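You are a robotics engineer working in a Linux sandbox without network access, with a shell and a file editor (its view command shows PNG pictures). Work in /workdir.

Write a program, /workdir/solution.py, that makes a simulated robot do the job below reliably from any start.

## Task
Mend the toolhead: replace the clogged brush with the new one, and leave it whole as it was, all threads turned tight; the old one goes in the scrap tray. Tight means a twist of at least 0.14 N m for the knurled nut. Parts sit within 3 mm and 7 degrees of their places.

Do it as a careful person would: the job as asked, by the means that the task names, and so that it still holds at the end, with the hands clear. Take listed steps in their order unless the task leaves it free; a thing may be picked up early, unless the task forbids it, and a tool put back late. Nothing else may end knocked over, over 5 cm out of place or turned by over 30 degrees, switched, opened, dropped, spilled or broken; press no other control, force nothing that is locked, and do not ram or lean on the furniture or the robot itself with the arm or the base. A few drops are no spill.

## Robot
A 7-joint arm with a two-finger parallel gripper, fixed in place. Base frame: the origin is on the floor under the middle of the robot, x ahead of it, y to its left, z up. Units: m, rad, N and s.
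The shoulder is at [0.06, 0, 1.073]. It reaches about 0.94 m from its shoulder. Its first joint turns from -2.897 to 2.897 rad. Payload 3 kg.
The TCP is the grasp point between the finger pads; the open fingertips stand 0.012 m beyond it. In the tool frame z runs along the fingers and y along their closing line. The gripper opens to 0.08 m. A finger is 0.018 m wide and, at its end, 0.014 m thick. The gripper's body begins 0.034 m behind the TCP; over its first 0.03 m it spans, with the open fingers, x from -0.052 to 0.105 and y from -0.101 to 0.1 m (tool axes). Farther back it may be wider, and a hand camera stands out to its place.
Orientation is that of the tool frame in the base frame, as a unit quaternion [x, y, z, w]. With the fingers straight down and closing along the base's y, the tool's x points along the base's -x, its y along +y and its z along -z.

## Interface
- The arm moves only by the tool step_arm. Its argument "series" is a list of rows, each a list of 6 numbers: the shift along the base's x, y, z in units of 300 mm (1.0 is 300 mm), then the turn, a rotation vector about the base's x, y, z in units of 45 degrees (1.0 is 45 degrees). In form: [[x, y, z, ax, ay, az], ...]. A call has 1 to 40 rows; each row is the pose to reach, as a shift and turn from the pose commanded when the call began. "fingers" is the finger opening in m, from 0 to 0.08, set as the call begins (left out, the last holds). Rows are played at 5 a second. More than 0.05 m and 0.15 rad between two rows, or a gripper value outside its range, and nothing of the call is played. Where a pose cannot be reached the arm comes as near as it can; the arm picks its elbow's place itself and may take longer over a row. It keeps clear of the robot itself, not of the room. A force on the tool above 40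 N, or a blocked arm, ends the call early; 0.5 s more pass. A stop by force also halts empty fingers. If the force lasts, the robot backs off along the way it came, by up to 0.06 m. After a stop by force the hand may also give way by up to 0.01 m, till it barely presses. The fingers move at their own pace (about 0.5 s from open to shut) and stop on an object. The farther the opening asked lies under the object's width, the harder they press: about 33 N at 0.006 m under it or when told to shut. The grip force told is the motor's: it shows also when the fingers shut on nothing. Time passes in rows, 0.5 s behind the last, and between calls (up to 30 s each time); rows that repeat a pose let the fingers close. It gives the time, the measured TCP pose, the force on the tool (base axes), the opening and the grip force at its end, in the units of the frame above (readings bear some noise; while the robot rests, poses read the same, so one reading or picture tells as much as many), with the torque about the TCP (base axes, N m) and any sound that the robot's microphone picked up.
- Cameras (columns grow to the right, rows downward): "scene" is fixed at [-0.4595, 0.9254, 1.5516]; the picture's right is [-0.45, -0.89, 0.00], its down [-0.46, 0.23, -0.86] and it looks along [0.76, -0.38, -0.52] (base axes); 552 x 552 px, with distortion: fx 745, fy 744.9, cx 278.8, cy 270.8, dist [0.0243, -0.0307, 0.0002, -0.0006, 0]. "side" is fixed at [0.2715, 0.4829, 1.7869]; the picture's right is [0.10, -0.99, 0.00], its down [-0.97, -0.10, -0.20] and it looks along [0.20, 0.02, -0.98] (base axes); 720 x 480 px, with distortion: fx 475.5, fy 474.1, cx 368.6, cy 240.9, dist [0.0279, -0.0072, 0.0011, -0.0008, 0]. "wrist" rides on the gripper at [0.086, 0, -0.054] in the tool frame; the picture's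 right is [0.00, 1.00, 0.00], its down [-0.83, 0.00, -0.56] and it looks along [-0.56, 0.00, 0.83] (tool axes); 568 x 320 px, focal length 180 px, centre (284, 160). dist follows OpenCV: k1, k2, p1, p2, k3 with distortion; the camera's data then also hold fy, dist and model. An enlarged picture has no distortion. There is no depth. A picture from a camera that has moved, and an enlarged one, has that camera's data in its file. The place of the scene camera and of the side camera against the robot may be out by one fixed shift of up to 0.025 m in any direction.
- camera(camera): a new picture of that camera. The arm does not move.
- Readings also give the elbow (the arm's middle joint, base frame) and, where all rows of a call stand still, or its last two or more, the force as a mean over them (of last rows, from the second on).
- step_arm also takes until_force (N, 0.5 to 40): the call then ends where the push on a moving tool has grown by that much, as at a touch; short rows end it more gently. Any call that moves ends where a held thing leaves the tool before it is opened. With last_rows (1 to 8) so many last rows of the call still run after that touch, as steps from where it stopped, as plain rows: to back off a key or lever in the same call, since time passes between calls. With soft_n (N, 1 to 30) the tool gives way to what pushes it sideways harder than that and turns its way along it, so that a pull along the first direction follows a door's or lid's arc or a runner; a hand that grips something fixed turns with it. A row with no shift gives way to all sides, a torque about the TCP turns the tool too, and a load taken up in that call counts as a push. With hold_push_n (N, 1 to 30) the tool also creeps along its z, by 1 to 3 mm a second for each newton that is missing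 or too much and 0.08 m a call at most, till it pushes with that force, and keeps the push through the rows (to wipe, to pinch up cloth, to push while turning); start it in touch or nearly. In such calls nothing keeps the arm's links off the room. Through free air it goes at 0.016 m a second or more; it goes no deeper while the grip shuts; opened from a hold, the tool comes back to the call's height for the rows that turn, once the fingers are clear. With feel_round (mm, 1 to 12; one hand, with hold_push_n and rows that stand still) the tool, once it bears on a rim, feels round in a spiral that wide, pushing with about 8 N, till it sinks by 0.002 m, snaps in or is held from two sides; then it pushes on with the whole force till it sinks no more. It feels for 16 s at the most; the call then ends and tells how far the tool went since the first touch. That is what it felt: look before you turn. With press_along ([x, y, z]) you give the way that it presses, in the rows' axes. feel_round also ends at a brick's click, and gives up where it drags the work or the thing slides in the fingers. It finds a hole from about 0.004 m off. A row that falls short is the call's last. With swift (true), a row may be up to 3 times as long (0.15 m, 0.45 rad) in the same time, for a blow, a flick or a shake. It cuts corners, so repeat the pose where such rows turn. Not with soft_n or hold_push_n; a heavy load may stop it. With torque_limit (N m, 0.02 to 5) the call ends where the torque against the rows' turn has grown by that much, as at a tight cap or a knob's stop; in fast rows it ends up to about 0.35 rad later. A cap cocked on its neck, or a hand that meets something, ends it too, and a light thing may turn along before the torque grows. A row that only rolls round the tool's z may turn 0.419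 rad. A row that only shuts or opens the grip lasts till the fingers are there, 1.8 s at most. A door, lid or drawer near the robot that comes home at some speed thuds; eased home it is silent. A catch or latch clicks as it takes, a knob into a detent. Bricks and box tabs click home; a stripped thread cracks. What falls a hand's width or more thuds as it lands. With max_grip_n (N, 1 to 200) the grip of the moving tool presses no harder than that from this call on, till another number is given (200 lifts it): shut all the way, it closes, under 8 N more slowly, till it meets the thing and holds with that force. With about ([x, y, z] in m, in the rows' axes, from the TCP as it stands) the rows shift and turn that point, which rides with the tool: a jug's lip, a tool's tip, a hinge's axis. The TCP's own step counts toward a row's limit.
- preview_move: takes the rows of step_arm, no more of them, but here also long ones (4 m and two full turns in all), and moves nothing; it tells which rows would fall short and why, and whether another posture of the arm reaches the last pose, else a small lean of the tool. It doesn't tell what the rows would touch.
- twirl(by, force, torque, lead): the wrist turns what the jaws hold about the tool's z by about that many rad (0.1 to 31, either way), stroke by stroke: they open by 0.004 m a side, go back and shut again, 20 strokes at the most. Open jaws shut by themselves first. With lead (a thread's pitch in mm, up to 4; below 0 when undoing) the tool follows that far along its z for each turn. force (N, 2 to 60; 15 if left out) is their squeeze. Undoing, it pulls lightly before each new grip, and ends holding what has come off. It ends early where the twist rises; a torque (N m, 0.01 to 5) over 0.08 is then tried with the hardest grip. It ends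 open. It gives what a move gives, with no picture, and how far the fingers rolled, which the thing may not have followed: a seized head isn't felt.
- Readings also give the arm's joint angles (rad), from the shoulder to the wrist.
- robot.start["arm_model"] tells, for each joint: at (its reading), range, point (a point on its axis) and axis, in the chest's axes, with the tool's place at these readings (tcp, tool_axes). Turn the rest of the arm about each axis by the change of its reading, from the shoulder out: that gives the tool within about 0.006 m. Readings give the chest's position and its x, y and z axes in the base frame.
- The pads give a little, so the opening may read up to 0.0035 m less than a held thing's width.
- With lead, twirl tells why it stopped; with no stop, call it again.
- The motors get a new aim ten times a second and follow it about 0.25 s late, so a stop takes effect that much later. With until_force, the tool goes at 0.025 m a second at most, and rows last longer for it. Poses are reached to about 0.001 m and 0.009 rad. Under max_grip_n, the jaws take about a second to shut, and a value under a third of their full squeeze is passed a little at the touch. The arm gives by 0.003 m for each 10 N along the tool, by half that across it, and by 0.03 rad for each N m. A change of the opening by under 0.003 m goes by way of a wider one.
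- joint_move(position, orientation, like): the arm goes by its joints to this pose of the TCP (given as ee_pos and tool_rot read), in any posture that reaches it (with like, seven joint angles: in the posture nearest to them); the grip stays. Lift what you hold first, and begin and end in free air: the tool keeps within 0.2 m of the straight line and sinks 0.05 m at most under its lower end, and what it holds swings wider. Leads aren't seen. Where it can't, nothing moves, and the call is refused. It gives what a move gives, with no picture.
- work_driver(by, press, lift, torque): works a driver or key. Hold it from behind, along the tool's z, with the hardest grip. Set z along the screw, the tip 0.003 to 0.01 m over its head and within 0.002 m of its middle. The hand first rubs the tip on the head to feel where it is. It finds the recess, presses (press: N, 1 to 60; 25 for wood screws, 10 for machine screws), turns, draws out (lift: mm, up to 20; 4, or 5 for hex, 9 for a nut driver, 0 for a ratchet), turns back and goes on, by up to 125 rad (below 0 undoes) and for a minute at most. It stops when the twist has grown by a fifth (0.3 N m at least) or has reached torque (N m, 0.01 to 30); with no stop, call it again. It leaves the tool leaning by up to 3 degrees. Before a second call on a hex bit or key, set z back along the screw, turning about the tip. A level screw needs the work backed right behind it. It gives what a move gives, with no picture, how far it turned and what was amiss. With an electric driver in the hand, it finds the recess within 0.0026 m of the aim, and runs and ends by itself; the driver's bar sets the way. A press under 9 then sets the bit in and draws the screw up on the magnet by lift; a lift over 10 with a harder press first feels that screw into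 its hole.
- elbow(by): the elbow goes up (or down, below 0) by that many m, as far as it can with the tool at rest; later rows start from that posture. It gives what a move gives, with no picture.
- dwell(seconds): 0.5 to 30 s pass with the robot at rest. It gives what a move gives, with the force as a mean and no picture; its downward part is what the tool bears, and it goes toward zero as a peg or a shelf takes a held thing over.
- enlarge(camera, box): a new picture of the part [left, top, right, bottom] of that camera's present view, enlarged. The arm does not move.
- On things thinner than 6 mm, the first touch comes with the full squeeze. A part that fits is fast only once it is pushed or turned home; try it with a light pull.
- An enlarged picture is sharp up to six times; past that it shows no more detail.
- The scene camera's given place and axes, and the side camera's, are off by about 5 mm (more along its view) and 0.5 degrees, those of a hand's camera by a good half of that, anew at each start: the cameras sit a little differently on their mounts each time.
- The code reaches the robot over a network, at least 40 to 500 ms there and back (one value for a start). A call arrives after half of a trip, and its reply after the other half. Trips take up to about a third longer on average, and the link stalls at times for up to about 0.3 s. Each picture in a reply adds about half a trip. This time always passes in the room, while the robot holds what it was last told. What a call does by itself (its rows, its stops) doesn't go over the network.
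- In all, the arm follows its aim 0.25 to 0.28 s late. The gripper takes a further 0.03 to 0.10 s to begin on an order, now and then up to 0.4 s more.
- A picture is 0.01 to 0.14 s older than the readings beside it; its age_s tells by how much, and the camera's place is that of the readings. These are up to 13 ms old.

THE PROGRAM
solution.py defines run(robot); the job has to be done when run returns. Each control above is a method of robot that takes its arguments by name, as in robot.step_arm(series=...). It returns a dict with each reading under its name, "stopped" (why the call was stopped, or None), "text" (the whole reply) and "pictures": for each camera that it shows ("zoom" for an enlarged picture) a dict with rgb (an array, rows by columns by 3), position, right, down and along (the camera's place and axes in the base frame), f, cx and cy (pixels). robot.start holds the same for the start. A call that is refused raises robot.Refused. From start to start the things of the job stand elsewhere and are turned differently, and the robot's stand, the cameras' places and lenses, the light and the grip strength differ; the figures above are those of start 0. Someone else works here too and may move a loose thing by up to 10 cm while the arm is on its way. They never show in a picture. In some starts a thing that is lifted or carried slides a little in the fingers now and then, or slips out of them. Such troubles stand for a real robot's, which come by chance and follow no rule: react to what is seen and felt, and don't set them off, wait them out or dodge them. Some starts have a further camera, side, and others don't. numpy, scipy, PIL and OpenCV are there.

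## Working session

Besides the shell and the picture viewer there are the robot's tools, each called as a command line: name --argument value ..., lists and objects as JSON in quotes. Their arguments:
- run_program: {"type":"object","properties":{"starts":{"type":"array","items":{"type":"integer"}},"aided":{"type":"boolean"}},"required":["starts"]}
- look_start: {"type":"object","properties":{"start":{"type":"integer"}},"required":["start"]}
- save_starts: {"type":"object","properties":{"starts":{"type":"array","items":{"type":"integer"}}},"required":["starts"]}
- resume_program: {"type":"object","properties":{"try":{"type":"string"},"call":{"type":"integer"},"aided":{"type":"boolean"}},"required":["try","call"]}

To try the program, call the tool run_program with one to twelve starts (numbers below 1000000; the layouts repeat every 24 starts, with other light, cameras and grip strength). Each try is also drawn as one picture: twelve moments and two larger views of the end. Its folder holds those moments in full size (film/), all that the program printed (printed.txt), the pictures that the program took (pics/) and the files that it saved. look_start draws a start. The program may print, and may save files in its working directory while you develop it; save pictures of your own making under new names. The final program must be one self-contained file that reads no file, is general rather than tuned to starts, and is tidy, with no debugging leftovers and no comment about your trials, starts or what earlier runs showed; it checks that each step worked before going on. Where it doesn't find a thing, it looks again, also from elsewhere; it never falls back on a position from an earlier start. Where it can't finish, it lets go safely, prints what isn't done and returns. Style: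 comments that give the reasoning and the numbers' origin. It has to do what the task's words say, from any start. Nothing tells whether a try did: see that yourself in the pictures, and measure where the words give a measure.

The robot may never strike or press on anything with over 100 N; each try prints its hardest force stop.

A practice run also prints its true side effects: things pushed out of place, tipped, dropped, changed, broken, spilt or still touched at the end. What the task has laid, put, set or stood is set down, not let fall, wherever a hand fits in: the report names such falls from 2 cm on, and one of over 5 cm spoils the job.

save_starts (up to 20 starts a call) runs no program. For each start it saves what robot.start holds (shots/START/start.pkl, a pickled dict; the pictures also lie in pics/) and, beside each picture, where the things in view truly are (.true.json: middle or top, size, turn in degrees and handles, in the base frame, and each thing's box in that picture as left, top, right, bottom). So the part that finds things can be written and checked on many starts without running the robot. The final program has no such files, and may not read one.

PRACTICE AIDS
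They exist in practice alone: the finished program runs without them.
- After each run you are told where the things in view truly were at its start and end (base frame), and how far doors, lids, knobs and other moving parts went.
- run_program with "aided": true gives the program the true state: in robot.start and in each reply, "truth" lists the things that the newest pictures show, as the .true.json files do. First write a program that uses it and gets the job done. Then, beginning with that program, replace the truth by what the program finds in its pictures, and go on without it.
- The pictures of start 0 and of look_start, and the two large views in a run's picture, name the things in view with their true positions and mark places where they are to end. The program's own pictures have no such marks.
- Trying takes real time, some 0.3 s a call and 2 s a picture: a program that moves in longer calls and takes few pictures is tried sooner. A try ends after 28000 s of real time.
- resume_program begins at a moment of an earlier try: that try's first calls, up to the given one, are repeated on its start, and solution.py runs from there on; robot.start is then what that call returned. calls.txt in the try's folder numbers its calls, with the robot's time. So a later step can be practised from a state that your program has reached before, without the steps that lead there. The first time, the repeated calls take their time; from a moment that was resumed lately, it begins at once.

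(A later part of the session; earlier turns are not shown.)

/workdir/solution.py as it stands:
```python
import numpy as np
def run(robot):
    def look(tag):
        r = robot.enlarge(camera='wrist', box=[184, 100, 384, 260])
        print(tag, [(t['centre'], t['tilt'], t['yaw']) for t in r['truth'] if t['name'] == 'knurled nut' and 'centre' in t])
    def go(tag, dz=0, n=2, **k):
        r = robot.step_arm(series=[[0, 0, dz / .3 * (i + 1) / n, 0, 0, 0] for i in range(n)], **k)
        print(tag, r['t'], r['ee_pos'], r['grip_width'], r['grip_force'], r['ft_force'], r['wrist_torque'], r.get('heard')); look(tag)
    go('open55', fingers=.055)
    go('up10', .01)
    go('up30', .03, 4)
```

```bash
cd /workdir && ls && wc -l src/*.py && cat build.sh && cat src/vision.py
```

```text
build.sh
dev.py
drops.pkl
e1.py
gt.py
lib.py
montage.py
old
pics
reheld.py
rims.py
runs
shots
show.sh
solution.py
src
start0
t1.py
t2.py
t3.py
tr.py
  177 src/arm.py
  165 src/hooks.py
  498 src/job.py
  372 src/scene.py
  310 src/shapes.py
  362 src/vision.py
 1884 total
cd /workdir; cat src/vision.py src/shapes.py src/arm.py src/scene.py src/job.py > solution.py
[ "$1" = dev ] && cat src/hooks.py >> solution.py
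python -c "import ast;ast.parse(open('solution.py').read())"; wc -l solution.py
import copy
from contextlib import suppress
from dataclasses import dataclass
from functools import partial

import cv2
import numpy as np
from scipy import ndimage
from scipy.spatial.transform import Rotation as Rot

MM = 0.001
UP = np.array([0.0, 0.0, 1.0])


def heading(yaw):
    return np.array([np.cos(yaw), np.sin(yaw), 0.0])


def turn(axis, angle):
    """Rotation matrix about the x, y or z axis."""
    return Rot.from_euler(axis, angle).as_matrix()


def wrap(angle):
    return (angle + np.pi) % (2 * np.pi) - np.pi


# ---------------------------------------------------------------------------------------------
# Shapes. A shape is a list of pieces along its own z; sizes are given in mm.
# ---------------------------------------------------------------------------------------------

SQUARE = np.column_stack([np.interp(np.arange(65) / 16, range(5), c) for c in ([1, -1, -1, 1, 1], [1, 1, -1, -1, 1])])
ROUND = np.array([heading(a)[:2] for a in np.linspace(0, 2 * np.pi, 41)])
ALONG = np.linspace(0, 1, 11)[:, None]


class Piece:
    """A box (a, b: half sides) or a cone (a, b: radii at z0 and z1), its axis at (x, y).

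    'solid' pieces hide what lies behind them; 'lines' names the edges that show in pictures:
    b(ottom), t(op) and s(ides).
    """

    def __init__(self, kind, a, b, z0, z1, x=0.0, y=0.0, bore=0.0, solid=True, lines="bts"):
        self.kind, self.solid, self.lines = kind, solid, lines
        self.a, self.b, self.z0, self.z1, self.bore = a * MM, b * MM, z0 * MM, z1 * MM, bore * MM
        self.centre = np.array([x * MM, y * MM, 0.0])

    def rim(self, z, radius):
        """A closed chain of points round the piece at height z."""
        flat = SQUARE * [self.a, self.b] if self.kind == "box" else ROUND * radius
        return np.c_[flat, np.full(len(flat), z)] + self.centre

    def edges(self, eye):
        """Short segments (starts, ends) along the edges, as seen from eye in the shape's frame."""
        foot, top = self.rim(self.z0, self.a), self.rim(self.z1, self.b)
        chains = [chain for key, chain in (("b", foot), ("t", top)) if key in self.lines]
        if "s" in self.lines and self.kind == "box":
            chains += [foot[k] + ALONG * (top[k] - foot[k]) for k in range(0, 64, 16)]
        elif "s" in self.lines:
            # The outline of a cone runs where the line of sight grazes it.
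            e = eye - self.centre
            r_eye = self.a + (self.b - self.a) * (e[2] - self.z0) / (self.z1 - self.z0)
            graze = np.arccos(np.clip(r_eye / max(np.hypot(e[0], e[1]), 1e-6), -1, 1))
            for side in (graze, -graze):
                d = heading(np.arctan2(e[1], e[0]) + side)
                low, high = self.a * d + self.z0 * UP, self.b * d + self.z1 * UP
                chains.append(self.centre + low + ALONG * (high - low))
        chains = chains or [np.zeros((1, 3))]
        return np.vstack([c[:-1] for c in chains]), np.vstack([c[1:] for c in chains])

    def hides(self, points, eye):
        """Which points lie behind this piece. It is shrunk a little, so as not to hide its own edges."""
        skin = 0.25 * MM
        p = points - self.centre
        d = eye - points
        d = np.where(np.abs(d) < 1e-9, 1e-9, d)
        ends = (np.array([self.z0 + skin, self.z1 - skin])[:, None] - p[:, 2]) / d[:, 2]
        enter, leave = np.maximum(ends.min(0), 0), np.minimum(ends.max(0), 1)
        if self.kind == "box":
            for k, half in enumerate((self.a - skin, self.b - skin)):
                ends = (np.array([-half, half])[:, None] - p[:, k]) / d[:, k]
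                enter, leave = np.maximum(enter, ends.min(0)), np.minimum(leave, ends.max(0))
            return enter < leave
        nearest = np.minimum(np.maximum(-(p * d)[:, :2].sum(1) / (d * d)[:, :2].sum(1), enter), leave)
        off_axis = [np.linalg.norm((p + d * t[:, None])[:, :2], axis=1) for t in (nearest, enter, leave)]
        radius = self.a + (self.b - self.a) * (p[:, 2] + d[:, 2] * nearest - self.z0) / (self.z1 - self.z0)
        return (enter < leave) & (off_axis[0] < radius - skin) & (np.maximum(*off_axis[1:]) > self.bore + skin)


def box(half_x, half_y, z0, z1, **more):
    return Piece("box", half_x, half_y, z0, z1, **more)


def cone(r0, r1, z0, z1, **more):
    return Piece("cone", r0, r1, z0, z1, **more)


def rod(r, z0, z1, **more):
    return Piece("cone", r, r, z0, z1, **more)


def circle(r, z, **more):
    return Piece("cone", r, r, z - 1, z, solid=False, lines="t", **more)


def raised(shape, height):
    """The shape, that many mm up its axis."""
    pieces = [copy.copy(piece) for piece in shape]
    for piece in pieces:
        piece.z0, piece.z1 = piece.z0 + height * MM, piece.z1 + height * MM
    return pieces


def rims(shape, pose):
    """Points round the foot and the top of each piece of a shape: one array a piece."""
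    return [pose.out(np.vstack([piece.rim(piece.z0, piece.a), piece.rim(piece.z1, piece.b)])) for piece in shape]


class Pose:
    """A frame: its origin p and its axes R (columns)."""

    def __init__(self, p, R=np.eye(3)):
        self.p, self.R = np.array(p, float), np.array(R, float)

    def __mul__(self, other):
        return Pose(self.p + self.R @ other.p, self.R @ other.R)

    def inverse(self):
        return Pose(-self.R.T @ self.p, self.R.T)

    def out(self, points):
        return np.asarray(points) @ self.R.T + self.p

    def into(self, points):
        return (np.asarray(points) - self.p) @ self.R

    def moved(self, shift):
        return Pose(self.p + shift, self.R)

    def varied(self, change):
        """Shifted by change[:3] and turned by the rotation vector change[3:], in its own axes."""
        return self * Pose(change[:3], cv2.Rodrigues(np.array(change[3:6], float))[0])

    @property
    def axis(self):
        return self.R[:, 2]

    @property
    def yaw(self):
        return np.arctan2(self.R[1, 0], self.R[0, 0])


def standing(x, y, z, yaw=0.0):
    return Pose([x, y, z], turn("z", yaw))


def hidden(points, eye, bodies):
    """Which points the bodies, a list of (shape, pose), hide from the eye."""
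    out = np.zeros(len(points), bool)
    for shape, pose in bodies:
        p, e = pose.into(points), pose.into(eye)
        for piece in shape:
            if piece.solid:
                out |= piece.hides(p, e)
    return out


# ---------------------------------------------------------------------------------------------
# Pictures of the wrist camera
# ---------------------------------------------------------------------------------------------

# The camera's nominal place on the tool (columns: right, down, along), from the robot's data.
MOUNT = Pose([0.086, 0.0, -0.054], np.array([[0, 1, 0], [-0.8269, 0, -0.5623], [-0.5623, 0, 0.8269]]).T)


def fingers_shape(opening):
    """The fingers and the palm in the tool frame, a little oversize, to blank them out of pictures."""
    half = opening / MM / 2
    shape = [box(24, 104, -70, -33)]
    for side in (-1, 1):
        shape.append(box(10.5, 8.5, -12, 13, y=side * (half + 7.5)))
        shape.append(box(12, 14, -40, -8, y=side * (half + 15)))
    return shape


class View:
    """One picture with its camera. 'error' is the mount's error (shift, rotation vector)."""

    def __init__(self, picture, opening, error):
        axes = np.array([picture["right"], picture["down"], picture["along"]], float).T
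        self.given = Pose(picture["position"], Rot.from_matrix(axes).as_matrix())
        self.tool = self.given * Pose(MOUNT.p, Rot.from_matrix(MOUNT.R).as_matrix()).inverse()
        self.camera = self.given.varied(error)
        self.hand = (fingers_shape(opening), self.tool)
        self.f = picture["f"]
        self.centre = np.array([picture["cx"], picture["cy"]]) - 0.5   # OpenCV counts from pixel middles
        self.rgb = picture["rgb"].astype(np.float32)
        self.size = np.array(self.rgb.shape[1::-1])
        # Edges are judged against the picture's own brightness, which differs with the light.
        self.image = cv2.GaussianBlur(self.rgb, (0, 0), 0.7) / max(np.median(self.rgb.max(2)), 40)
        self.fields = {}

    def project(self, points, camera=None):
        q = (camera or self.camera).into(points)
        return q[..., :2] / np.maximum(q[..., 2:], 0.01) * self.f + self.centre

    def scale(self, point):
        """Pixels per m at that point."""
        return self.f / max(self.camera.into(point)[2], 0.02)

    def inside(self, uv, margin=2):
        return ((uv > margin) & (uv < self.size - 1 - margin)).all(-1)

    def sample(self, image, uv):
        uv = uv.astype(np.float32)
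        return cv2.remap(image, uv[..., 0], uv[..., 1], cv2.INTER_LINEAR, borderMode=cv2.BORDER_REPLICATE)

    def uncovered(self, bodies):
        """A picture that is 0 where the hand or these bodies are, and 1 elsewhere."""
        mask = np.ones(self.rgb.shape[:2], np.float32)
        for shape, pose in [self.hand, *bodies]:
            for points in rims(shape, pose):
                corners = np.clip(self.project(points), -3000, 3000).round().astype(np.int32)
                cv2.fillConvexPoly(mask, cv2.convexHull(corners), 0)
        return mask

    def field(self, blur):
        """The edges, smeared by blur pixels. The doubled angle keeps their direction and drops their sign."""
        blur = 1.3 ** np.round(np.log(max(blur, 0.6)) / np.log(1.3))
        if blur not in self.fields:
            gx = cv2.Sobel(self.image, cv2.CV_32F, 1, 0) / 8
            gy = cv2.Sobel(self.image, cv2.CV_32F, 0, 1) / 8
            xx, xy, yy = (gx * gx).sum(2), (gx * gy).sum(2), (gy * gy).sum(2)
            field = np.dstack([xx - yy, 2 * xy]) / (xx + yy + EDGE ** 2)[..., None]
            self.fields[blur] = cv2.GaussianBlur(field, (0, 0), blur) * np.float32(blur)
        return self.fields[blur]

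    def meet(self, uv, z):
        """Where the rays through these pixels meet the level z."""
        rays = np.c_[(np.atleast_2d(uv) - self.centre) / self.f, np.ones(len(np.atleast_2d(uv)))] @ self.camera.R.T
        return self.camera.p + rays * ((z - self.camera.p[2]) / rays[:, 2])[:, None]


def segments(shape, pose, eye):
    """Starts and ends of all edge segments of a shape, in the base frame."""
    local = pose.into(eye)
    parts = [piece.edges(local) for piece in shape]
    return pose.out(np.vstack([p[0] for p in parts])), pose.out(np.vstack([p[1] for p in parts]))


def outline(view, shape, pose, others=()):
    """The edges that should show: (indices, points, pixels, normals in the picture, lengths in pixels)."""
    eye = view.camera.p
    starts, ends = segments(shape, pose, eye)
    points = (starts + ends) / 2
    uv = view.project(points)
    along = view.project(ends) - view.project(starts)
    length = np.linalg.norm(along, axis=1)
    seen = view.inside(uv) & (length > 0.05) & ~hidden(points, eye, [(shape, pose), view.hand, *others])
    k = np.flatnonzero(seen)
    return k, points[k], uv[k], along[k, ::-1] * [1, -1] / length[k, None], length[k]


# A step of this share of the picture's brightness per pixel counts as half an edge; grain is about 0.01.
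EDGE = 0.035
TOL = 0.35 * MM


def scan(view, shape, poses, shifts, grain, others=()):
    """Tries each pose with each shift, and gives the score of all: how well the outline lies on edges.

    grain is the spacing of the trials (m); the edges are smeared that wide, so none falls between two.
    """
    field = view.field(0.6 * grain * view.scale(poses[0].p))
    scores = np.zeros((len(poses), len(shifts)))
    for i, pose in enumerate(poses):
        _, points, _, n, length = outline(view, shape, pose, others)
        if len(points) < 10:
            continue
        uv = view.project(points[None] + shifts[:, None])
        match = (view.sample(field, uv) * np.c_[n[:, 0] ** 2 - n[:, 1] ** 2, 2 * n[:, 0] * n[:, 1]]).sum(2)
        scores[i] = (match * view.inside(uv)) @ length / length.sum()
    return scores


def nearest_edges(view, uv, normals, reach):
    """For each outline point the offset (pixels) of the best edge within reach, and its strength (0 to 1)."""
    steps = np.arange(-np.ceil(reach) - 1, np.ceil(reach) + 1.1, 0.5)
    tangents = normals[:, ::-1] * [1, -1]
    line = uv[:, None] + steps[None, :, None] * normals[:, None]
    profile = sum(view.sample(view.image, line + s * tangents[:, None]) for s in (-1.2, 0, 1.2)) / 3
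    slope = np.linalg.norm(profile[:, 2:] - profile[:, :-2], axis=2)
    at, mid, before, after = steps[2:-2], slope[:, 1:-1], slope[:, :-2], slope[:, 2:]
    strength = mid ** 2 / (mid ** 2 + EDGE ** 2) * (mid >= before) * (mid > after)
    best = (strength * mid ** 0.25 * np.exp(-(at / reach) ** 2)).argmax(1)
    k = np.arange(len(uv)), best
    vertex = 0.5 * (before[k] - after[k]) / np.minimum(before[k] - 2 * mid[k] + after[k], -1e-9)
    return at[best] + 0.5 * np.clip(vertex, -0.5, 0.5), strength[k]


def match(view, shape, pose, reach, others=()):
    """Pairs the outline with the picture's edges: (indices, edge pixels, normals, weights, support).

    support is the share of the outline that has an edge right under it.
    """
    k, _, uv, normals, length = outline(view, shape, pose, others)
    if len(k) == 0:
        return k, uv, normals, length, 0.0
    scale = view.scale(pose.p)
    offset, strength = nearest_edges(view, uv, normals, max(reach * scale, 1.5))
    close = np.abs(offset) < max(TOL * scale, 0.9)
    return k, uv + offset[:, None] * normals, normals, strength * length / 10, (strength * close) @ length / length.sum()


def solve(views, pairs, model, start, prior, spread):
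    """Robust least squares: the parameters that lay the outline on its paired edges.

    model(parameters) gives (shape, pose, mount error or None); spread is how far each may lie from prior.
    """
    def misses(parameters):
        shape, pose, error = model(parameters)
        out = []
        for view, (k, edges, normals, _, _) in zip(views, pairs):
            camera = view.camera if error is None else view.given.varied(error)
            starts, ends = segments(shape, pose, camera.p)
            out.append(((view.project((starts[k] + ends[k]) / 2, camera) - edges) * normals).sum(1))
        return np.concatenate(out)

    weights = np.concatenate([p[3] for p in pairs])
    x = np.array(start, float)
    slopes = None
    for _ in range(6):
        miss = misses(x)
        if len(miss) == 0:
            break
        if slopes is None:
            slopes = np.column_stack([(misses(x + 0.01 * s) - miss) / 0.01 for s in np.diag(spread)])
        width = max(1.5 * np.median(np.abs(miss)), 0.7)
        w = weights / (1 + (miss / width) ** 2) ** 2
        normal = slopes.T @ (slopes * w[:, None]) + np.eye(len(x))
        x -= spread * np.linalg.solve(normal, slopes.T @ (w * miss) + (x - prior) / spread)
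    return x


def refine(views, model, start, spread, others=(), reaches=(2 * MM, 1.2 * MM, 0.7 * MM, 0.5 * MM)):
    """Draws the model onto the edges, looking less far each round. Gives parameters and support."""
    x, spread = np.array(start, float), np.array(spread, float)
    for reach in reaches:
        shape, pose, error = model(x)
        if error is not None:
            for view in views:
                view.camera = view.given.varied(error)
        pairs = [match(view, shape, pose, reach, others) for view in views]
        x = solve(views, pairs, model, x, np.array(start, float), spread)
    return x, np.mean([p[4] for p in pairs])


def grid(half, step):
    """Level shifts out to half, as an array of vectors."""
    line = np.arange(-round(half / step), round(half / step) + 1) * step
    return np.array([[x, y, 0.0] for x in line for y in line])
```

```bash
cd /workdir && cat src/shapes.py
```

```text
# ---------------------------------------------------------------------------------------------
# The things of the job. Sizes in mm, as measured on the parts; z = 0 is each one's foot.
# ---------------------------------------------------------------------------------------------

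# The dock's plate and pocket, and the toolhead's black cube where it leaves the pocket.
DOCK = [box(55, 36.1, 0, 3, lines="t"), box(32, 32.1, 3, 25, lines="t"), box(22.5, 22.5, 25, 54, lines="b"),
        rod(19, 54, 62, lines=""), rod(11.7, 62, 78, lines="")]
# The cap is clear, so its inner rims show too.
CAP = [rod(22, 0, 106.3, solid=False), cone(22, 20, 106.3, 108.8, solid=False, lines="t"),
       circle(20, 104.8), circle(19.6, 0)]
NUT = [rod(16.2, 0, 43.2, bore=6.5), circle(5.9, 43), circle(6.7, 44), circle(12.5, 0)]
# The rubber buffer and the brass sleeve are alike but for their colour.
RING = [rod(10.5, 0, 11.7, bore=5.2), circle(5.2, 0.2), circle(5.2, 11.5)]
# The brushes have the same handle and collar; on the old one dried paint thickens the ferrule and the bristles.
HANDLE = [cone(1.6, 3.5, 0, 48, lines="bs"), rod(9.4, 48, 58), rod(4.1, 58, 73, lines="s"),
          cone(4.1, 3.5, 73, 87, lines="st")]
NEW_BRUSH = HANDLE + [rod(3.45, 87, 99, lines="st"), cone(3.4, 2.8, 99, 108.5, lines="st"),
                      cone(2.8, 3.3, 108.5, 112.5, lines="s"), cone(3.3, 2.6, 112.5, 118, lines="s"),
                      cone(2.6, 0.8, 118, 123, lines="s")]
OLD_BRUSH = HANDLE + [rod(3.7, 87, 109, lines="s"), cone(3.7, 4.2, 109, 113, lines="s"),
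                      cone(4.2, 3.3, 113, 119, lines="s"), cone(3.3, 1.2, 119, 123, lines="s")]
BRUSH_LENGTH = 124 * MM
BLOCK = [box(65, 25, 0, 52)]
# The tray is 30 high, but its rim is rounded.
TRAY = [box(90, 55, 0, 28.3, solid=False, lines="t")]

SHAPES = {"dock": DOCK, "block": BLOCK, "tray": TRAY, "cap": CAP, "nut": NUT, "buffer": RING, "sleeve": RING,
          "old brush": OLD_BRUSH, "new brush": NEW_BRUSH}
OBLONG = ("dock", "tray", "block")
RINGS = ["buffer", "sleeve"]      # from the bottom up
BRUSHES = ("old brush", "new brush")

# Height of each part's foot over the table in the whole toolhead.
SEAT = {"old brush": 30 * MM, "new brush": 30 * MM, "buffer": 88 * MM, "sleeve": 100 * MM, "nut": 72 * MM,
        "cap": 54 * MM}
RING_SEATS = (58 * MM, 70 * MM)   # the feet of the two rings, along a brush
THREAD = 5.5 * MM                 # the nut's travel: 3.5 turns of 1.5 mm
BLOCK_HOLE = 35 * MM              # each of the block's two holes, from its middle
BLOCK_SEAT = 4 * MM               # the foot of a brush that stands in the block
FLOORS = {"tray": 4 * MM, "block": 52 * MM, "dock": 3 * MM}      # where a part may come to lie, over the table

# A fit counts if this share of the outline lies on edges. The clear cap gives 0.5 or more, the rest over 0.6.
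SURE = 0.4


def top_of(shape):
    return max(piece.z1 for piece in shape)


def middle_of(shape, pose):
    return pose.out(top_of(shape) / 2 * UP)


def is_level(pose):
    """Whether a part lies, or leans far, rather than stands on either end."""
    return abs(pose.axis[2]) < 0.9


def flipped(shape, pose):
    """The pose with foot and top exchanged."""
    return pose * Pose(top_of(shape) * UP, turn("x", np.pi))


def lying(name, direction):
    """The pose of a part on its side, its middle over the origin and its top toward that direction."""
    shape = SHAPES[name]
    # A bare brush rests on its collar and its tip; the rings keep the new one about level.
    dip = 0.11 if name == "old brush" else 0.0
    R = turn("z", direction) @ turn("y", np.pi / 2 + dip)
    return Pose(max(piece.a for piece in shape) * UP - top_of(shape) / 2 * R[:, 2], R)


def resting(name, any_way):
    """The poses in which a thing can rest on the floor at the origin: upright only, or any way."""
    if name in OBLONG:
        return [standing(0, 0, 0, yaw) for yaw in np.radians(np.arange(0, 180, 7.5))]
    poses = [] if name in BRUSHES else [standing(0, 0, 0)]
    if any_way:
        # End for end the round parts look nearly alike; a closer look settles that later.
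        poses += [lying(name, d) for d in np.radians(np.arange(0, 360, 5) if name in BRUSHES else np.arange(0, 180, 10))]
    return poses


def ramp(value, none, full):
    return np.clip((value - none) / (full - none), 0, 1)


def colour(rgb, name):
    """How much each pixel has this colour (0 to 1). Ratios of channels hardly change with the light.

    Green against red is about 0.23 on the table, 0 on metal, -0.1 on wood and -0.48 on the tray;
    green against blue is about 0 on the table, 0.15 on wood, more on brass and under -0.2 on the nut.
    """
    r, g, b = np.moveaxis(rgb + 4, -1, 0)
    green, yellow = (g - r) / (g + r), (g - b) / (g + b)
    if name == "table":
        return ramp(green, 0.05, 0.11) * ramp(yellow, -0.2, -0.14)
    if name == "metal":
        return ramp(np.abs(green), 0.09, 0.05) * ramp(yellow, 0.09, 0.05)
    if name == "wood":
        return ramp(green, -0.35, -0.27) * ramp(yellow - green, 0.04, 0.12) * ramp(yellow, 0.02, 0.07)
    if name == "brass":
        return ramp(green, -0.3, -0.2) * ramp(yellow, 0.07, 0.15)
    if name == "red":
        return ramp(green, -0.15, -0.3)
    if name == "blue":
        return ramp(yellow, -0.1, -0.2)
    if name == "pale":      # the clear cap pales the table behind it
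        return ramp(green, 0.2, 0.13) * ramp(green, -0.2, -0.1)
    return np.maximum(ramp(green, 0.14, 0.06), ramp(yellow, 0.07, 0.15))      # anything but the table


def spread_over(xs, ys, zs):
    return np.array([[x, y, z] for x in xs for y in ys for z in zs], float) * MM


# Each thing's colour, and points of it that show it.
LOOKS = {"dock": ("metal", spread_over((-48, -38, 38, 48), (-28, 0, 28), (3,))),
         "tray": ("red", spread_over((-75, -25, 25, 75), (-40, 0, 40), (28,))),
         "block": ("wood", spread_over((-55, -18, 0, 18, 55), (-17, 17), (52,))),
         "nut": ("blue", spread_over((-8, 8), (-8, 8), (8, 22, 36))),
         "cap": ("pale", spread_over((-9, 9), (-9, 9), (15, 55, 95))),
         "buffer": ("red", spread_over((-5, 5), (-5, 5), (6,))),
         "sleeve": ("brass", spread_over((-5, 5), (-5, 5), (6,))),
         "old brush": ("other", spread_over((0,), (0,), (53, 62, 70, 80, 90, 100))),
         "new brush": ("other", spread_over((0,), (0,), (53, 62, 70, 80, 90, 100)))}


def search(views, name, poses, spots, grain=4 * MM, others=()):
    """Looks for a thing in any of the poses, moved to any of the spots. Gives (score, pose); clear is about 1."""
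    shape, (tint, marks) = SHAPES[name], LOOKS[name]
    masks = [view.uncovered([]) for view in views]
    paints = [colour(view.rgb, tint) * mask for view, mask in zip(views, masks)]

    def painted(points):
        """The share of the points (last axis but one) that show the colour, and the share that is in view."""
        uvs = [view.project(points) for view in views]
        seen, hits = (np.array([(view.sample(image, uv) * view.inside(uv)).mean(-1)
                                for view, image, uv in zip(views, images, uvs)]) for images in (masks, paints))
        # What is not wholly in one picture at least counts for less: a corner tells too little.
        return hits.sum(0) / np.maximum(seen.sum(0), 0.95), seen

    best = (0.0, None)
    # The outline depends on the line of sight, so it is made anew for each 6 cm tile.
    tiles = np.floor(spots[:, :2] / 0.06) @ [1, 1000]
    for tile in np.unique(tiles):
        near = spots[tiles == tile]
        for pose in poses:
            share, seen = painted(near[:, None] + pose.out(marks))
            keep = share > 0.65
            if not keep.any():
                continue
            centre = near[keep].mean(0)
            edges = np.array([scan(view, shape, [pose.moved(centre)], near[keep] - centre, grain, others)[0]
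                              for view in views])
            score = share[keep] * (edges * seen[:, keep]).sum(0) / np.maximum(seen[:, keep].sum(0), 0.95)
            if score.max() > best[0]:
                best = (score.max(), pose.moved(near[keep][score.argmax()]))
    return best


def fit_resting(views, shape, pose, within, others=(), loose=False):
    """The exact pose of a thing that rests within that distance of pose. Gives that and the support.

    Its height and lean are taken as known, unless loose; then it takes pictures from two sides.
    """
    middle = middle_of(shape, pose)

    def placed(x):
        R = cv2.Rodrigues(np.array(x[3:], float))[0]
        return Pose(middle + x[:3] + R @ (pose.p - middle), R @ pose.R)

    grain = max(within / 8, 0.7 * MM)
    shifts = np.vstack([grid(within, grain) + z * UP for z in (np.arange(-6, 6.1, 2) * MM if loose else [0])])
    # A step of turn moves the thing's ends by about 1.5 mm.
    step = max(1.5 * MM / np.linalg.norm(np.vstack(rims(shape, pose)) - middle, axis=1).max(), 0.02)
    turnable = shape[0].kind == "box" or is_level(pose)
    yaws = step * np.arange(-5, 6) if turnable else [0]
    trials = [placed([0, 0, 0, 0, 0, yaw]) for yaw in yaws]
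    scores = sum(scan(view, shape, trials, shifts, grain, others) for view in views)
    i, j = np.unravel_index(scores.argmax(), scores.shape)
    rise, lean = (3 * MM, 0.08) if loose else (0.05 * MM, 1e-6)
    x, support = refine(views, lambda x: (shape, placed(x), None), [*shifts[j], 0, 0, yaws[i]],
                        [3 * MM, 3 * MM, rise, lean, lean, 0.05 if turnable else 1e-6], others)
    return placed(x), support


def ring_colour(views, name, pose, others):
    """The share of a ring's face and side, as far as they show, that has its colour."""
    ring = RING[0]
    points = pose.out(np.vstack([ring.rim(z * MM, r * MM) for z, r in ((0, 8), (4, 10.5), (8, 10.5), (11.7, 8))]))
    shares = []
    for view in views:
        shown = points[~hidden(points, view.camera.p, [(RING, pose), view.hand, *others])]
        if len(shown):
            shares.append(view.sample(colour(view.rgb, LOOKS[name][0]), view.project(shown)[None]).ravel())
    # Seen from straight above, the lower ring does not show at all.
    return np.concatenate(shares).mean() if sum(map(len, shares)) > 15 else 1.0


def fit_held(view, shape, held):
    """How a part lies in the fingers, given how it last lay (tool frame). Gives that and the support.

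    The pads fix it across their closing line; it can only slide along them and swing between them.
    """
    def placed(x):
        return Pose(x[:3], cv2.Rodrigues(np.array([x[4], x[3], 0.0]))[0]) * held

    steps = np.arange(-12, 12.1) * MM
    shifts = np.array([[x, 0, z] for x in steps for z in steps])
    swings = np.arange(-0.4, 0.41, 0.025)
    scores = scan(view, shape, [view.tool * placed([0, 0, 0, s, 0]) for s in swings], shifts @ view.tool.R.T, MM)
    # Of two like fits the nearer one is likelier.
    scores *= 1 - 0.7 * np.abs(swings)[:, None] - 8 * np.linalg.norm(shifts, axis=1)
    i, j = np.unravel_index(scores.argmax(), scores.shape)
    x, support = refine([view], lambda x: (shape, view.tool * placed(x), None), [*shifts[j], swings[i], 0],
                        [1 * MM, 0.3 * MM, 1 * MM, 0.02, 0.005], reaches=(1.2 * MM, 0.8 * MM, 0.5 * MM))
    return placed(x), support


def calibrate(views, dock):
    """The dock's pose and the wrist camera's mount error, from views of the dock from all round.

    A mount error turns with the hand and the dock does not, so the two can be told apart.
    """
    shape = DOCK + raised([rod(22.5, 0, 109, lines="")], SEAT["cap"] / MM)
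    pairs, good = [], []
    for view in views:
        pose, _ = fit_resting([view], shape, dock, 14 * MM)
        x, support = refine([view], lambda x: (shape, standing(*x), None), [*pose.p, pose.yaw], [5 * MM] * 3 + [0.05])
        if support > 0.5:
            pairs.append(match(view, shape, standing(*x), MM))
            good.append(view)
    if len(good) < 4:
        return dock, np.zeros(6), 0.0

    def model(x):
        return shape, standing(*x[:4]), x[4:]

    # The camera sits about 3 mm and 0.3 degrees off its given place.
    start, spread = np.r_[dock.p, dock.yaw, np.zeros(6)], np.r_[[0.02] * 3, 0.1, [4 * MM] * 3, [0.007] * 3]
    x, support = refine(good, model, solve(good, pairs, model, start, start, spread), spread)
    return standing(*x[:4]), x[4:], support


class Table:
    """A map of the table from wide pictures: its height, where it is bare, and where something tall stands."""

    CELL = 5 * MM

    def __init__(self, views, shoulder):
        self.views, self.foot = views, shoulder[:2]
        line = np.arange(-1.2, 1.2, self.CELL)
        self.corner = self.foot - 1.2
        self.xy = np.dstack(np.meshgrid(line, line, indexing="ij")) + self.foot
        # Only at the table's true height do the pictures, laid flat, agree on where it shows.
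        levels = np.arange(shoulder[2] - 0.5, shoulder[2] - 0.2, 0.01)
        self.z = max(levels, key=self.agreement)
        self.update([])

    def laid_flat(self, z, bodies=(), step=1):
        """For each picture and cell: whether the cell is in plain view, and whether it shows bare table."""
        xy = self.xy[::step, ::step]
        points = np.dstack([xy, np.full(xy.shape[:2], z)])
        seen, bare = [], []
        for view in self.views:
            uv = view.project(points)
            clear = cv2.erode(view.uncovered(bodies), np.ones((5, 5)))
            seen.append(view.inside(uv) & (view.camera.into(points)[..., 2] > 0.05) & (view.sample(clear, uv) > 0.5))
            bare.append(seen[-1] & (view.sample(colour(view.rgb, "table"), uv) > 0.5))
        return np.array(seen), np.array(bare)

    def agreement(self, z):
        seen, bare = self.laid_flat(z, step=2)
        shared = (seen.sum(0) > 1) & bare.any(0)
        return (bare.sum(0) == seen.sum(0))[shared].sum() / (shared.sum() + 100)

    def update(self, bodies):
        """Redraws the map, given the things that are known."""
        def hull(cells):
            outline_ = cv2.convexHull(np.array(cells, np.int32)[:, ::-1])
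            return cv2.fillConvexPoly(np.zeros(self.xy.shape[:2], np.uint8), outline_, 1) > 0

        in_frame, bare = self.laid_flat(self.z)
        seen = self.laid_flat(self.z, bodies)[0]
        # Closing bridges flecks of paint on the table; opening cuts off bluish print on other things.
        bare = ndimage.binary_opening(ndimage.binary_closing(bare.any(0), iterations=1), iterations=3)
        labels, count = ndimage.label(bare)
        if count == 0:
            raise Trouble("the table is not in view")
        self.bare = labels == np.bincount(labels[bare]).argmax()
        cells = np.argwhere(self.bare)
        self.top = hull(cells)
        # Between the robot and the table is free air. All else that is not explained counts as tall.
        air = hull([*cells, (self.foot - self.corner) / self.CELL]) & ~self.top
        explained = self.bare | ndimage.binary_dilation(air, iterations=4) | (in_frame.any(0) & ~seen.any(0))
        tall = ndimage.binary_opening(~explained, iterations=3)
        distance = ndimage.distance_transform_edt
        self.to_tall = (distance(~tall) - distance(tall)) * self.CELL
        self.to_clutter = distance(self.bare) * self.CELL
        self.to_edge = distance(self.top) * self.CELL

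    def at(self, layer, points):
        cells = np.clip(((np.asarray(points)[..., :2] - self.corner) / self.CELL).round(), 0, len(layer) - 1).astype(int)
        return layer[cells[..., 0], cells[..., 1]]

    def spots(self, where):
        return np.c_[self.xy[where], np.full(where.sum(), self.z)]
```

```bash
cd /workdir && cat src/arm.py
```

```text
# ---------------------------------------------------------------------------------------------
# The arm. A stance is [x, y, z, yaw, tilt]: the TCP, the way the wrist camera looks, and how far
# the hand leans that way (camera on top). The fingers' closing line always stays level.
# ---------------------------------------------------------------------------------------------

class Trouble(Exception):
    """A step did not come out as it should."""


class Slipped(Trouble):
    """A part has left the fingers."""


class Hopeless(Exception):
    """The job cannot be finished."""


FINGERS_DOWN = np.diag([-1.0, 1.0, -1.0])


def stance(point, yaw, tilt):
    return np.r_[point, yaw, tilt]


def tool_at(s):
    return Pose(s[:3], turn("z", s[3]) @ turn("y", s[4]) @ FINGERS_DOWN)


def at_height(s, z):
    return np.r_[s[:2], z, s[3:]]


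class Arm:
    # From the arm model: the wrist's centre lies 0.207 m behind the TCP and 0.088 m toward the shoulder,
    # and upper arm and forearm span 0.72 m. The last joint leaves this range of yaw about the arm's bearing.
    WRIST_BACK, WRIST_ASIDE, SPAN = 0.207, 0.088, 0.715
    YAWS = np.radians(np.arange(-95, 186, 10))

    def __init__(self, robot):
        self.robot = robot
        self.shoulder = np.add(robot.start["chest position"], robot.start["arm_model"]["point"][0])
        self.error = np.zeros(6)      # of the wrist camera's mount
        self.gripped = None           # the width of what is carried
        self.read(robot.start)

    def read(self, reply):
        self.pose = Pose(reply["ee_pos"], Rot.from_quat(reply["tool_rot"]).as_matrix())
        self.opening = reply["grip_width"]
        closing, along = self.pose.R[:, 1], self.pose.R[:, 2]
        # The last joint tells which of the yaws, a full turn apart, the wrist is wound to.
        wound = self.bearing(self.pose.p) - reply["joint angles"][6]
        yaw = wound + wrap(np.arctan2(-closing[0], closing[1]) - wound)
        self.stance = stance(self.pose.p, yaw, np.arctan2(-along @ heading(yaw), -along[2]))

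    def call(self, control, **arguments):
        """Uses one of the robot's controls and takes in its readings."""
        try:
            reply = getattr(self.robot, control)(**arguments)
        except self.robot.Refused as refusal:
            raise Trouble(f"the robot refused: {refusal}") from refusal
        if "joint angles" in reply:
            self.read(reply)
        if self.gripped and ("left the tool" in (reply.get("stopped") or "") or self.empty()):
            raise Slipped("a part slipped from the fingers")
        return reply

    def empty(self):
        """Whether the fingers have shut further than what they carried would let them."""
        return self.opening < self.gripped - 3.5 * MM

    def bearing(self, point):
        return np.arctan2(point[1] - self.shoulder[1], point[0] - self.shoulder[0])

    def wrist(self, s):
        along = tool_at(s).axis
        out = s[:3] - self.WRIST_BACK * along - self.shoulder
        aside = out - along * (out @ along)
        return self.shoulder + out - self.WRIST_ASIDE * aside / np.linalg.norm(aside)

    def hull(self, s):
        """Points on the hand, the wrist and the forearm's end, which rises toward the elbow."""
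        wrist = self.wrist(s)
        forearm = wrist - 0.08 * heading(self.bearing(wrist)) + 0.04 * UP
        return np.vstack([tool_at(s).out(HAND), wrist + WRIST, forearm + WRIST])

    def slack(self, s):
        """How much farther the arm could stretch at this stance."""
        return self.SPAN - np.linalg.norm(self.wrist(s) - self.shoulder)

    def play(self, rows, **options):
        """Plays rows of (shift, rotation vector) in m and rad. Tells whether it ended at a touch."""
        series = (np.array(rows, float) / ([0.3] * 3 + [np.pi / 4] * 3)).tolist()
        reply = self.call("step_arm", series=series, **options)
        stopped = reply["stopped"] or ""
        if any(key.startswith("out of reach") for key in reply):
            raise Trouble("a pose is out of reach")
        if stopped and ("until_force" not in options or "blocked" in stopped):
            raise Trouble(stopped)
        return bool(stopped)

    def way_to(self, s):
        """The row that leads from the measured pose to this stance."""
        return np.r_[s[:3] - self.pose.p, Rot.from_matrix(tool_at(s).R @ self.pose.R.T).as_rotvec()]

    def move(self, goal, pace=0.03):
        """Goes straight to a stance, easing in and out, at pace m a row or less."""
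        start = self.stance
        # A row's turn is a rotation vector from the call's start, so one call turns 2.4 rad at most.
        legs = int(np.hypot(*(goal - start)[3:]) // 2.4) + 1
        for leg in range(1, legs + 1):
            here, there = self.stance, start + (goal - start) * leg / legs
            need = max(np.linalg.norm((there - here)[:3]) / pace, np.hypot(*(there - here)[3:]) / 0.14)
            n = min(int(1.6 * need) + 1, 40)
            self.play([self.way_to(here + (there - here) * (1 - np.cos(np.pi * k / n)) / 2) for k in range(1, n + 1)])

    def settle(self, goal):
        """Goes to a stance and takes out the last millimetre. The joints stick, so full corrections overshoot."""
        if np.linalg.norm(goal[:3] - self.pose.p) > 4 * MM or np.abs(goal - self.stance)[3:].max() > 0.02:
            self.move(goal, pace=0.015)
        for _ in range(3):
            way = self.way_to(goal)
            if np.linalg.norm(way[:3]) < 0.7 * MM and np.linalg.norm(way[3:]) < 0.009:
                break
            self.play([0.7 * way])

    def slide(self, goal, force=3.0, stride=8 * MM):
        """Goes up or down the plumb line through goal, in strides that each steer back onto the line.

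        Tells whether it met something on the way. A stop counts only if the next stride gets no farther.
        """
        met = None
        while abs(goal[2] - self.pose.p[2]) > 0.7 * MM:
            rest = goal[2] - self.pose.p[2]
            way = 0.5 * self.way_to(goal)
            way[2] = rest / np.ceil(abs(rest) / stride)
            n = int(abs(way[2]) / 0.02) + 1
            if self.play([way * k / n for k in range(1, n + 1)], until_force=force):
                if met is not None and abs(self.pose.p[2] - met) < 1.2 * MM:
                    return True
                met = self.pose.p[2]
            elif abs(rest) <= stride:
                break
        return False

    def fingers(self, opening):
        self.gripped = None
        self.play([np.zeros(6)] * 2, fingers=opening)

    def load(self):
        """The upward force on the tool, as a mean over a second and a half."""
        reply = self.call("dwell", seconds=1.5)
        return reply.get("mean force", reply["ft_force"])[2]

    def view(self, points=None):
        """A picture from the wrist camera: the whole frame, or enlarged to hold these points."""
        if points is None:
            return View(self.call("camera", camera="wrist")["pictures"]["wrist"], self.opening, self.error)
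        q = (self.pose * MOUNT).varied(self.error).into(points)
        size = np.array([568, 320])
        uv = np.clip(180 * q[:, :2] / np.maximum(q[:, 2:], 0.01) + size / 2, 0, size)
        # Past six times an enlarged picture shows no more.
        half = size / 2 * np.clip(((np.ptp(uv, axis=0) + 16) / size).max(), 1 / 6, 1)
        middle = np.clip((uv.min(0) + uv.max(0)) / 2, half, size - half)
        frame = [int(round(v)) for v in (*(middle - half), *(middle + half))]
        return View(self.call("enlarge", camera="wrist", box=frame)["pictures"]["zoom"], self.opening, self.error)


# Points on the hand (tool frame): the given envelope of its body, the open fingers, and the wrist behind.
HAND = np.vstack([spread_over(np.linspace(-52, 105, 10), np.linspace(-101, 101, 13), (-34,)),
                  spread_over((-52, 105), np.linspace(-101, 101, 13), (-55, -75)),
                  spread_over((-9, 9), (-45, -20, 20, 45), (12, -10)),
                  *[np.c_[0.06 * ROUND[::3], np.full(14, z)] for z in np.arange(-0.1, -0.27, -0.03)]])
# The lower half of the wrist, a ball of 0.08 m.
WRIST = 0.08 * np.array([np.cos(dip) * heading(a) - np.sin(dip) * UP
                         for dip in (0, 0.5, 0.9, 1.3) for a in np.arange(0, 6.2, 0.45)])
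```

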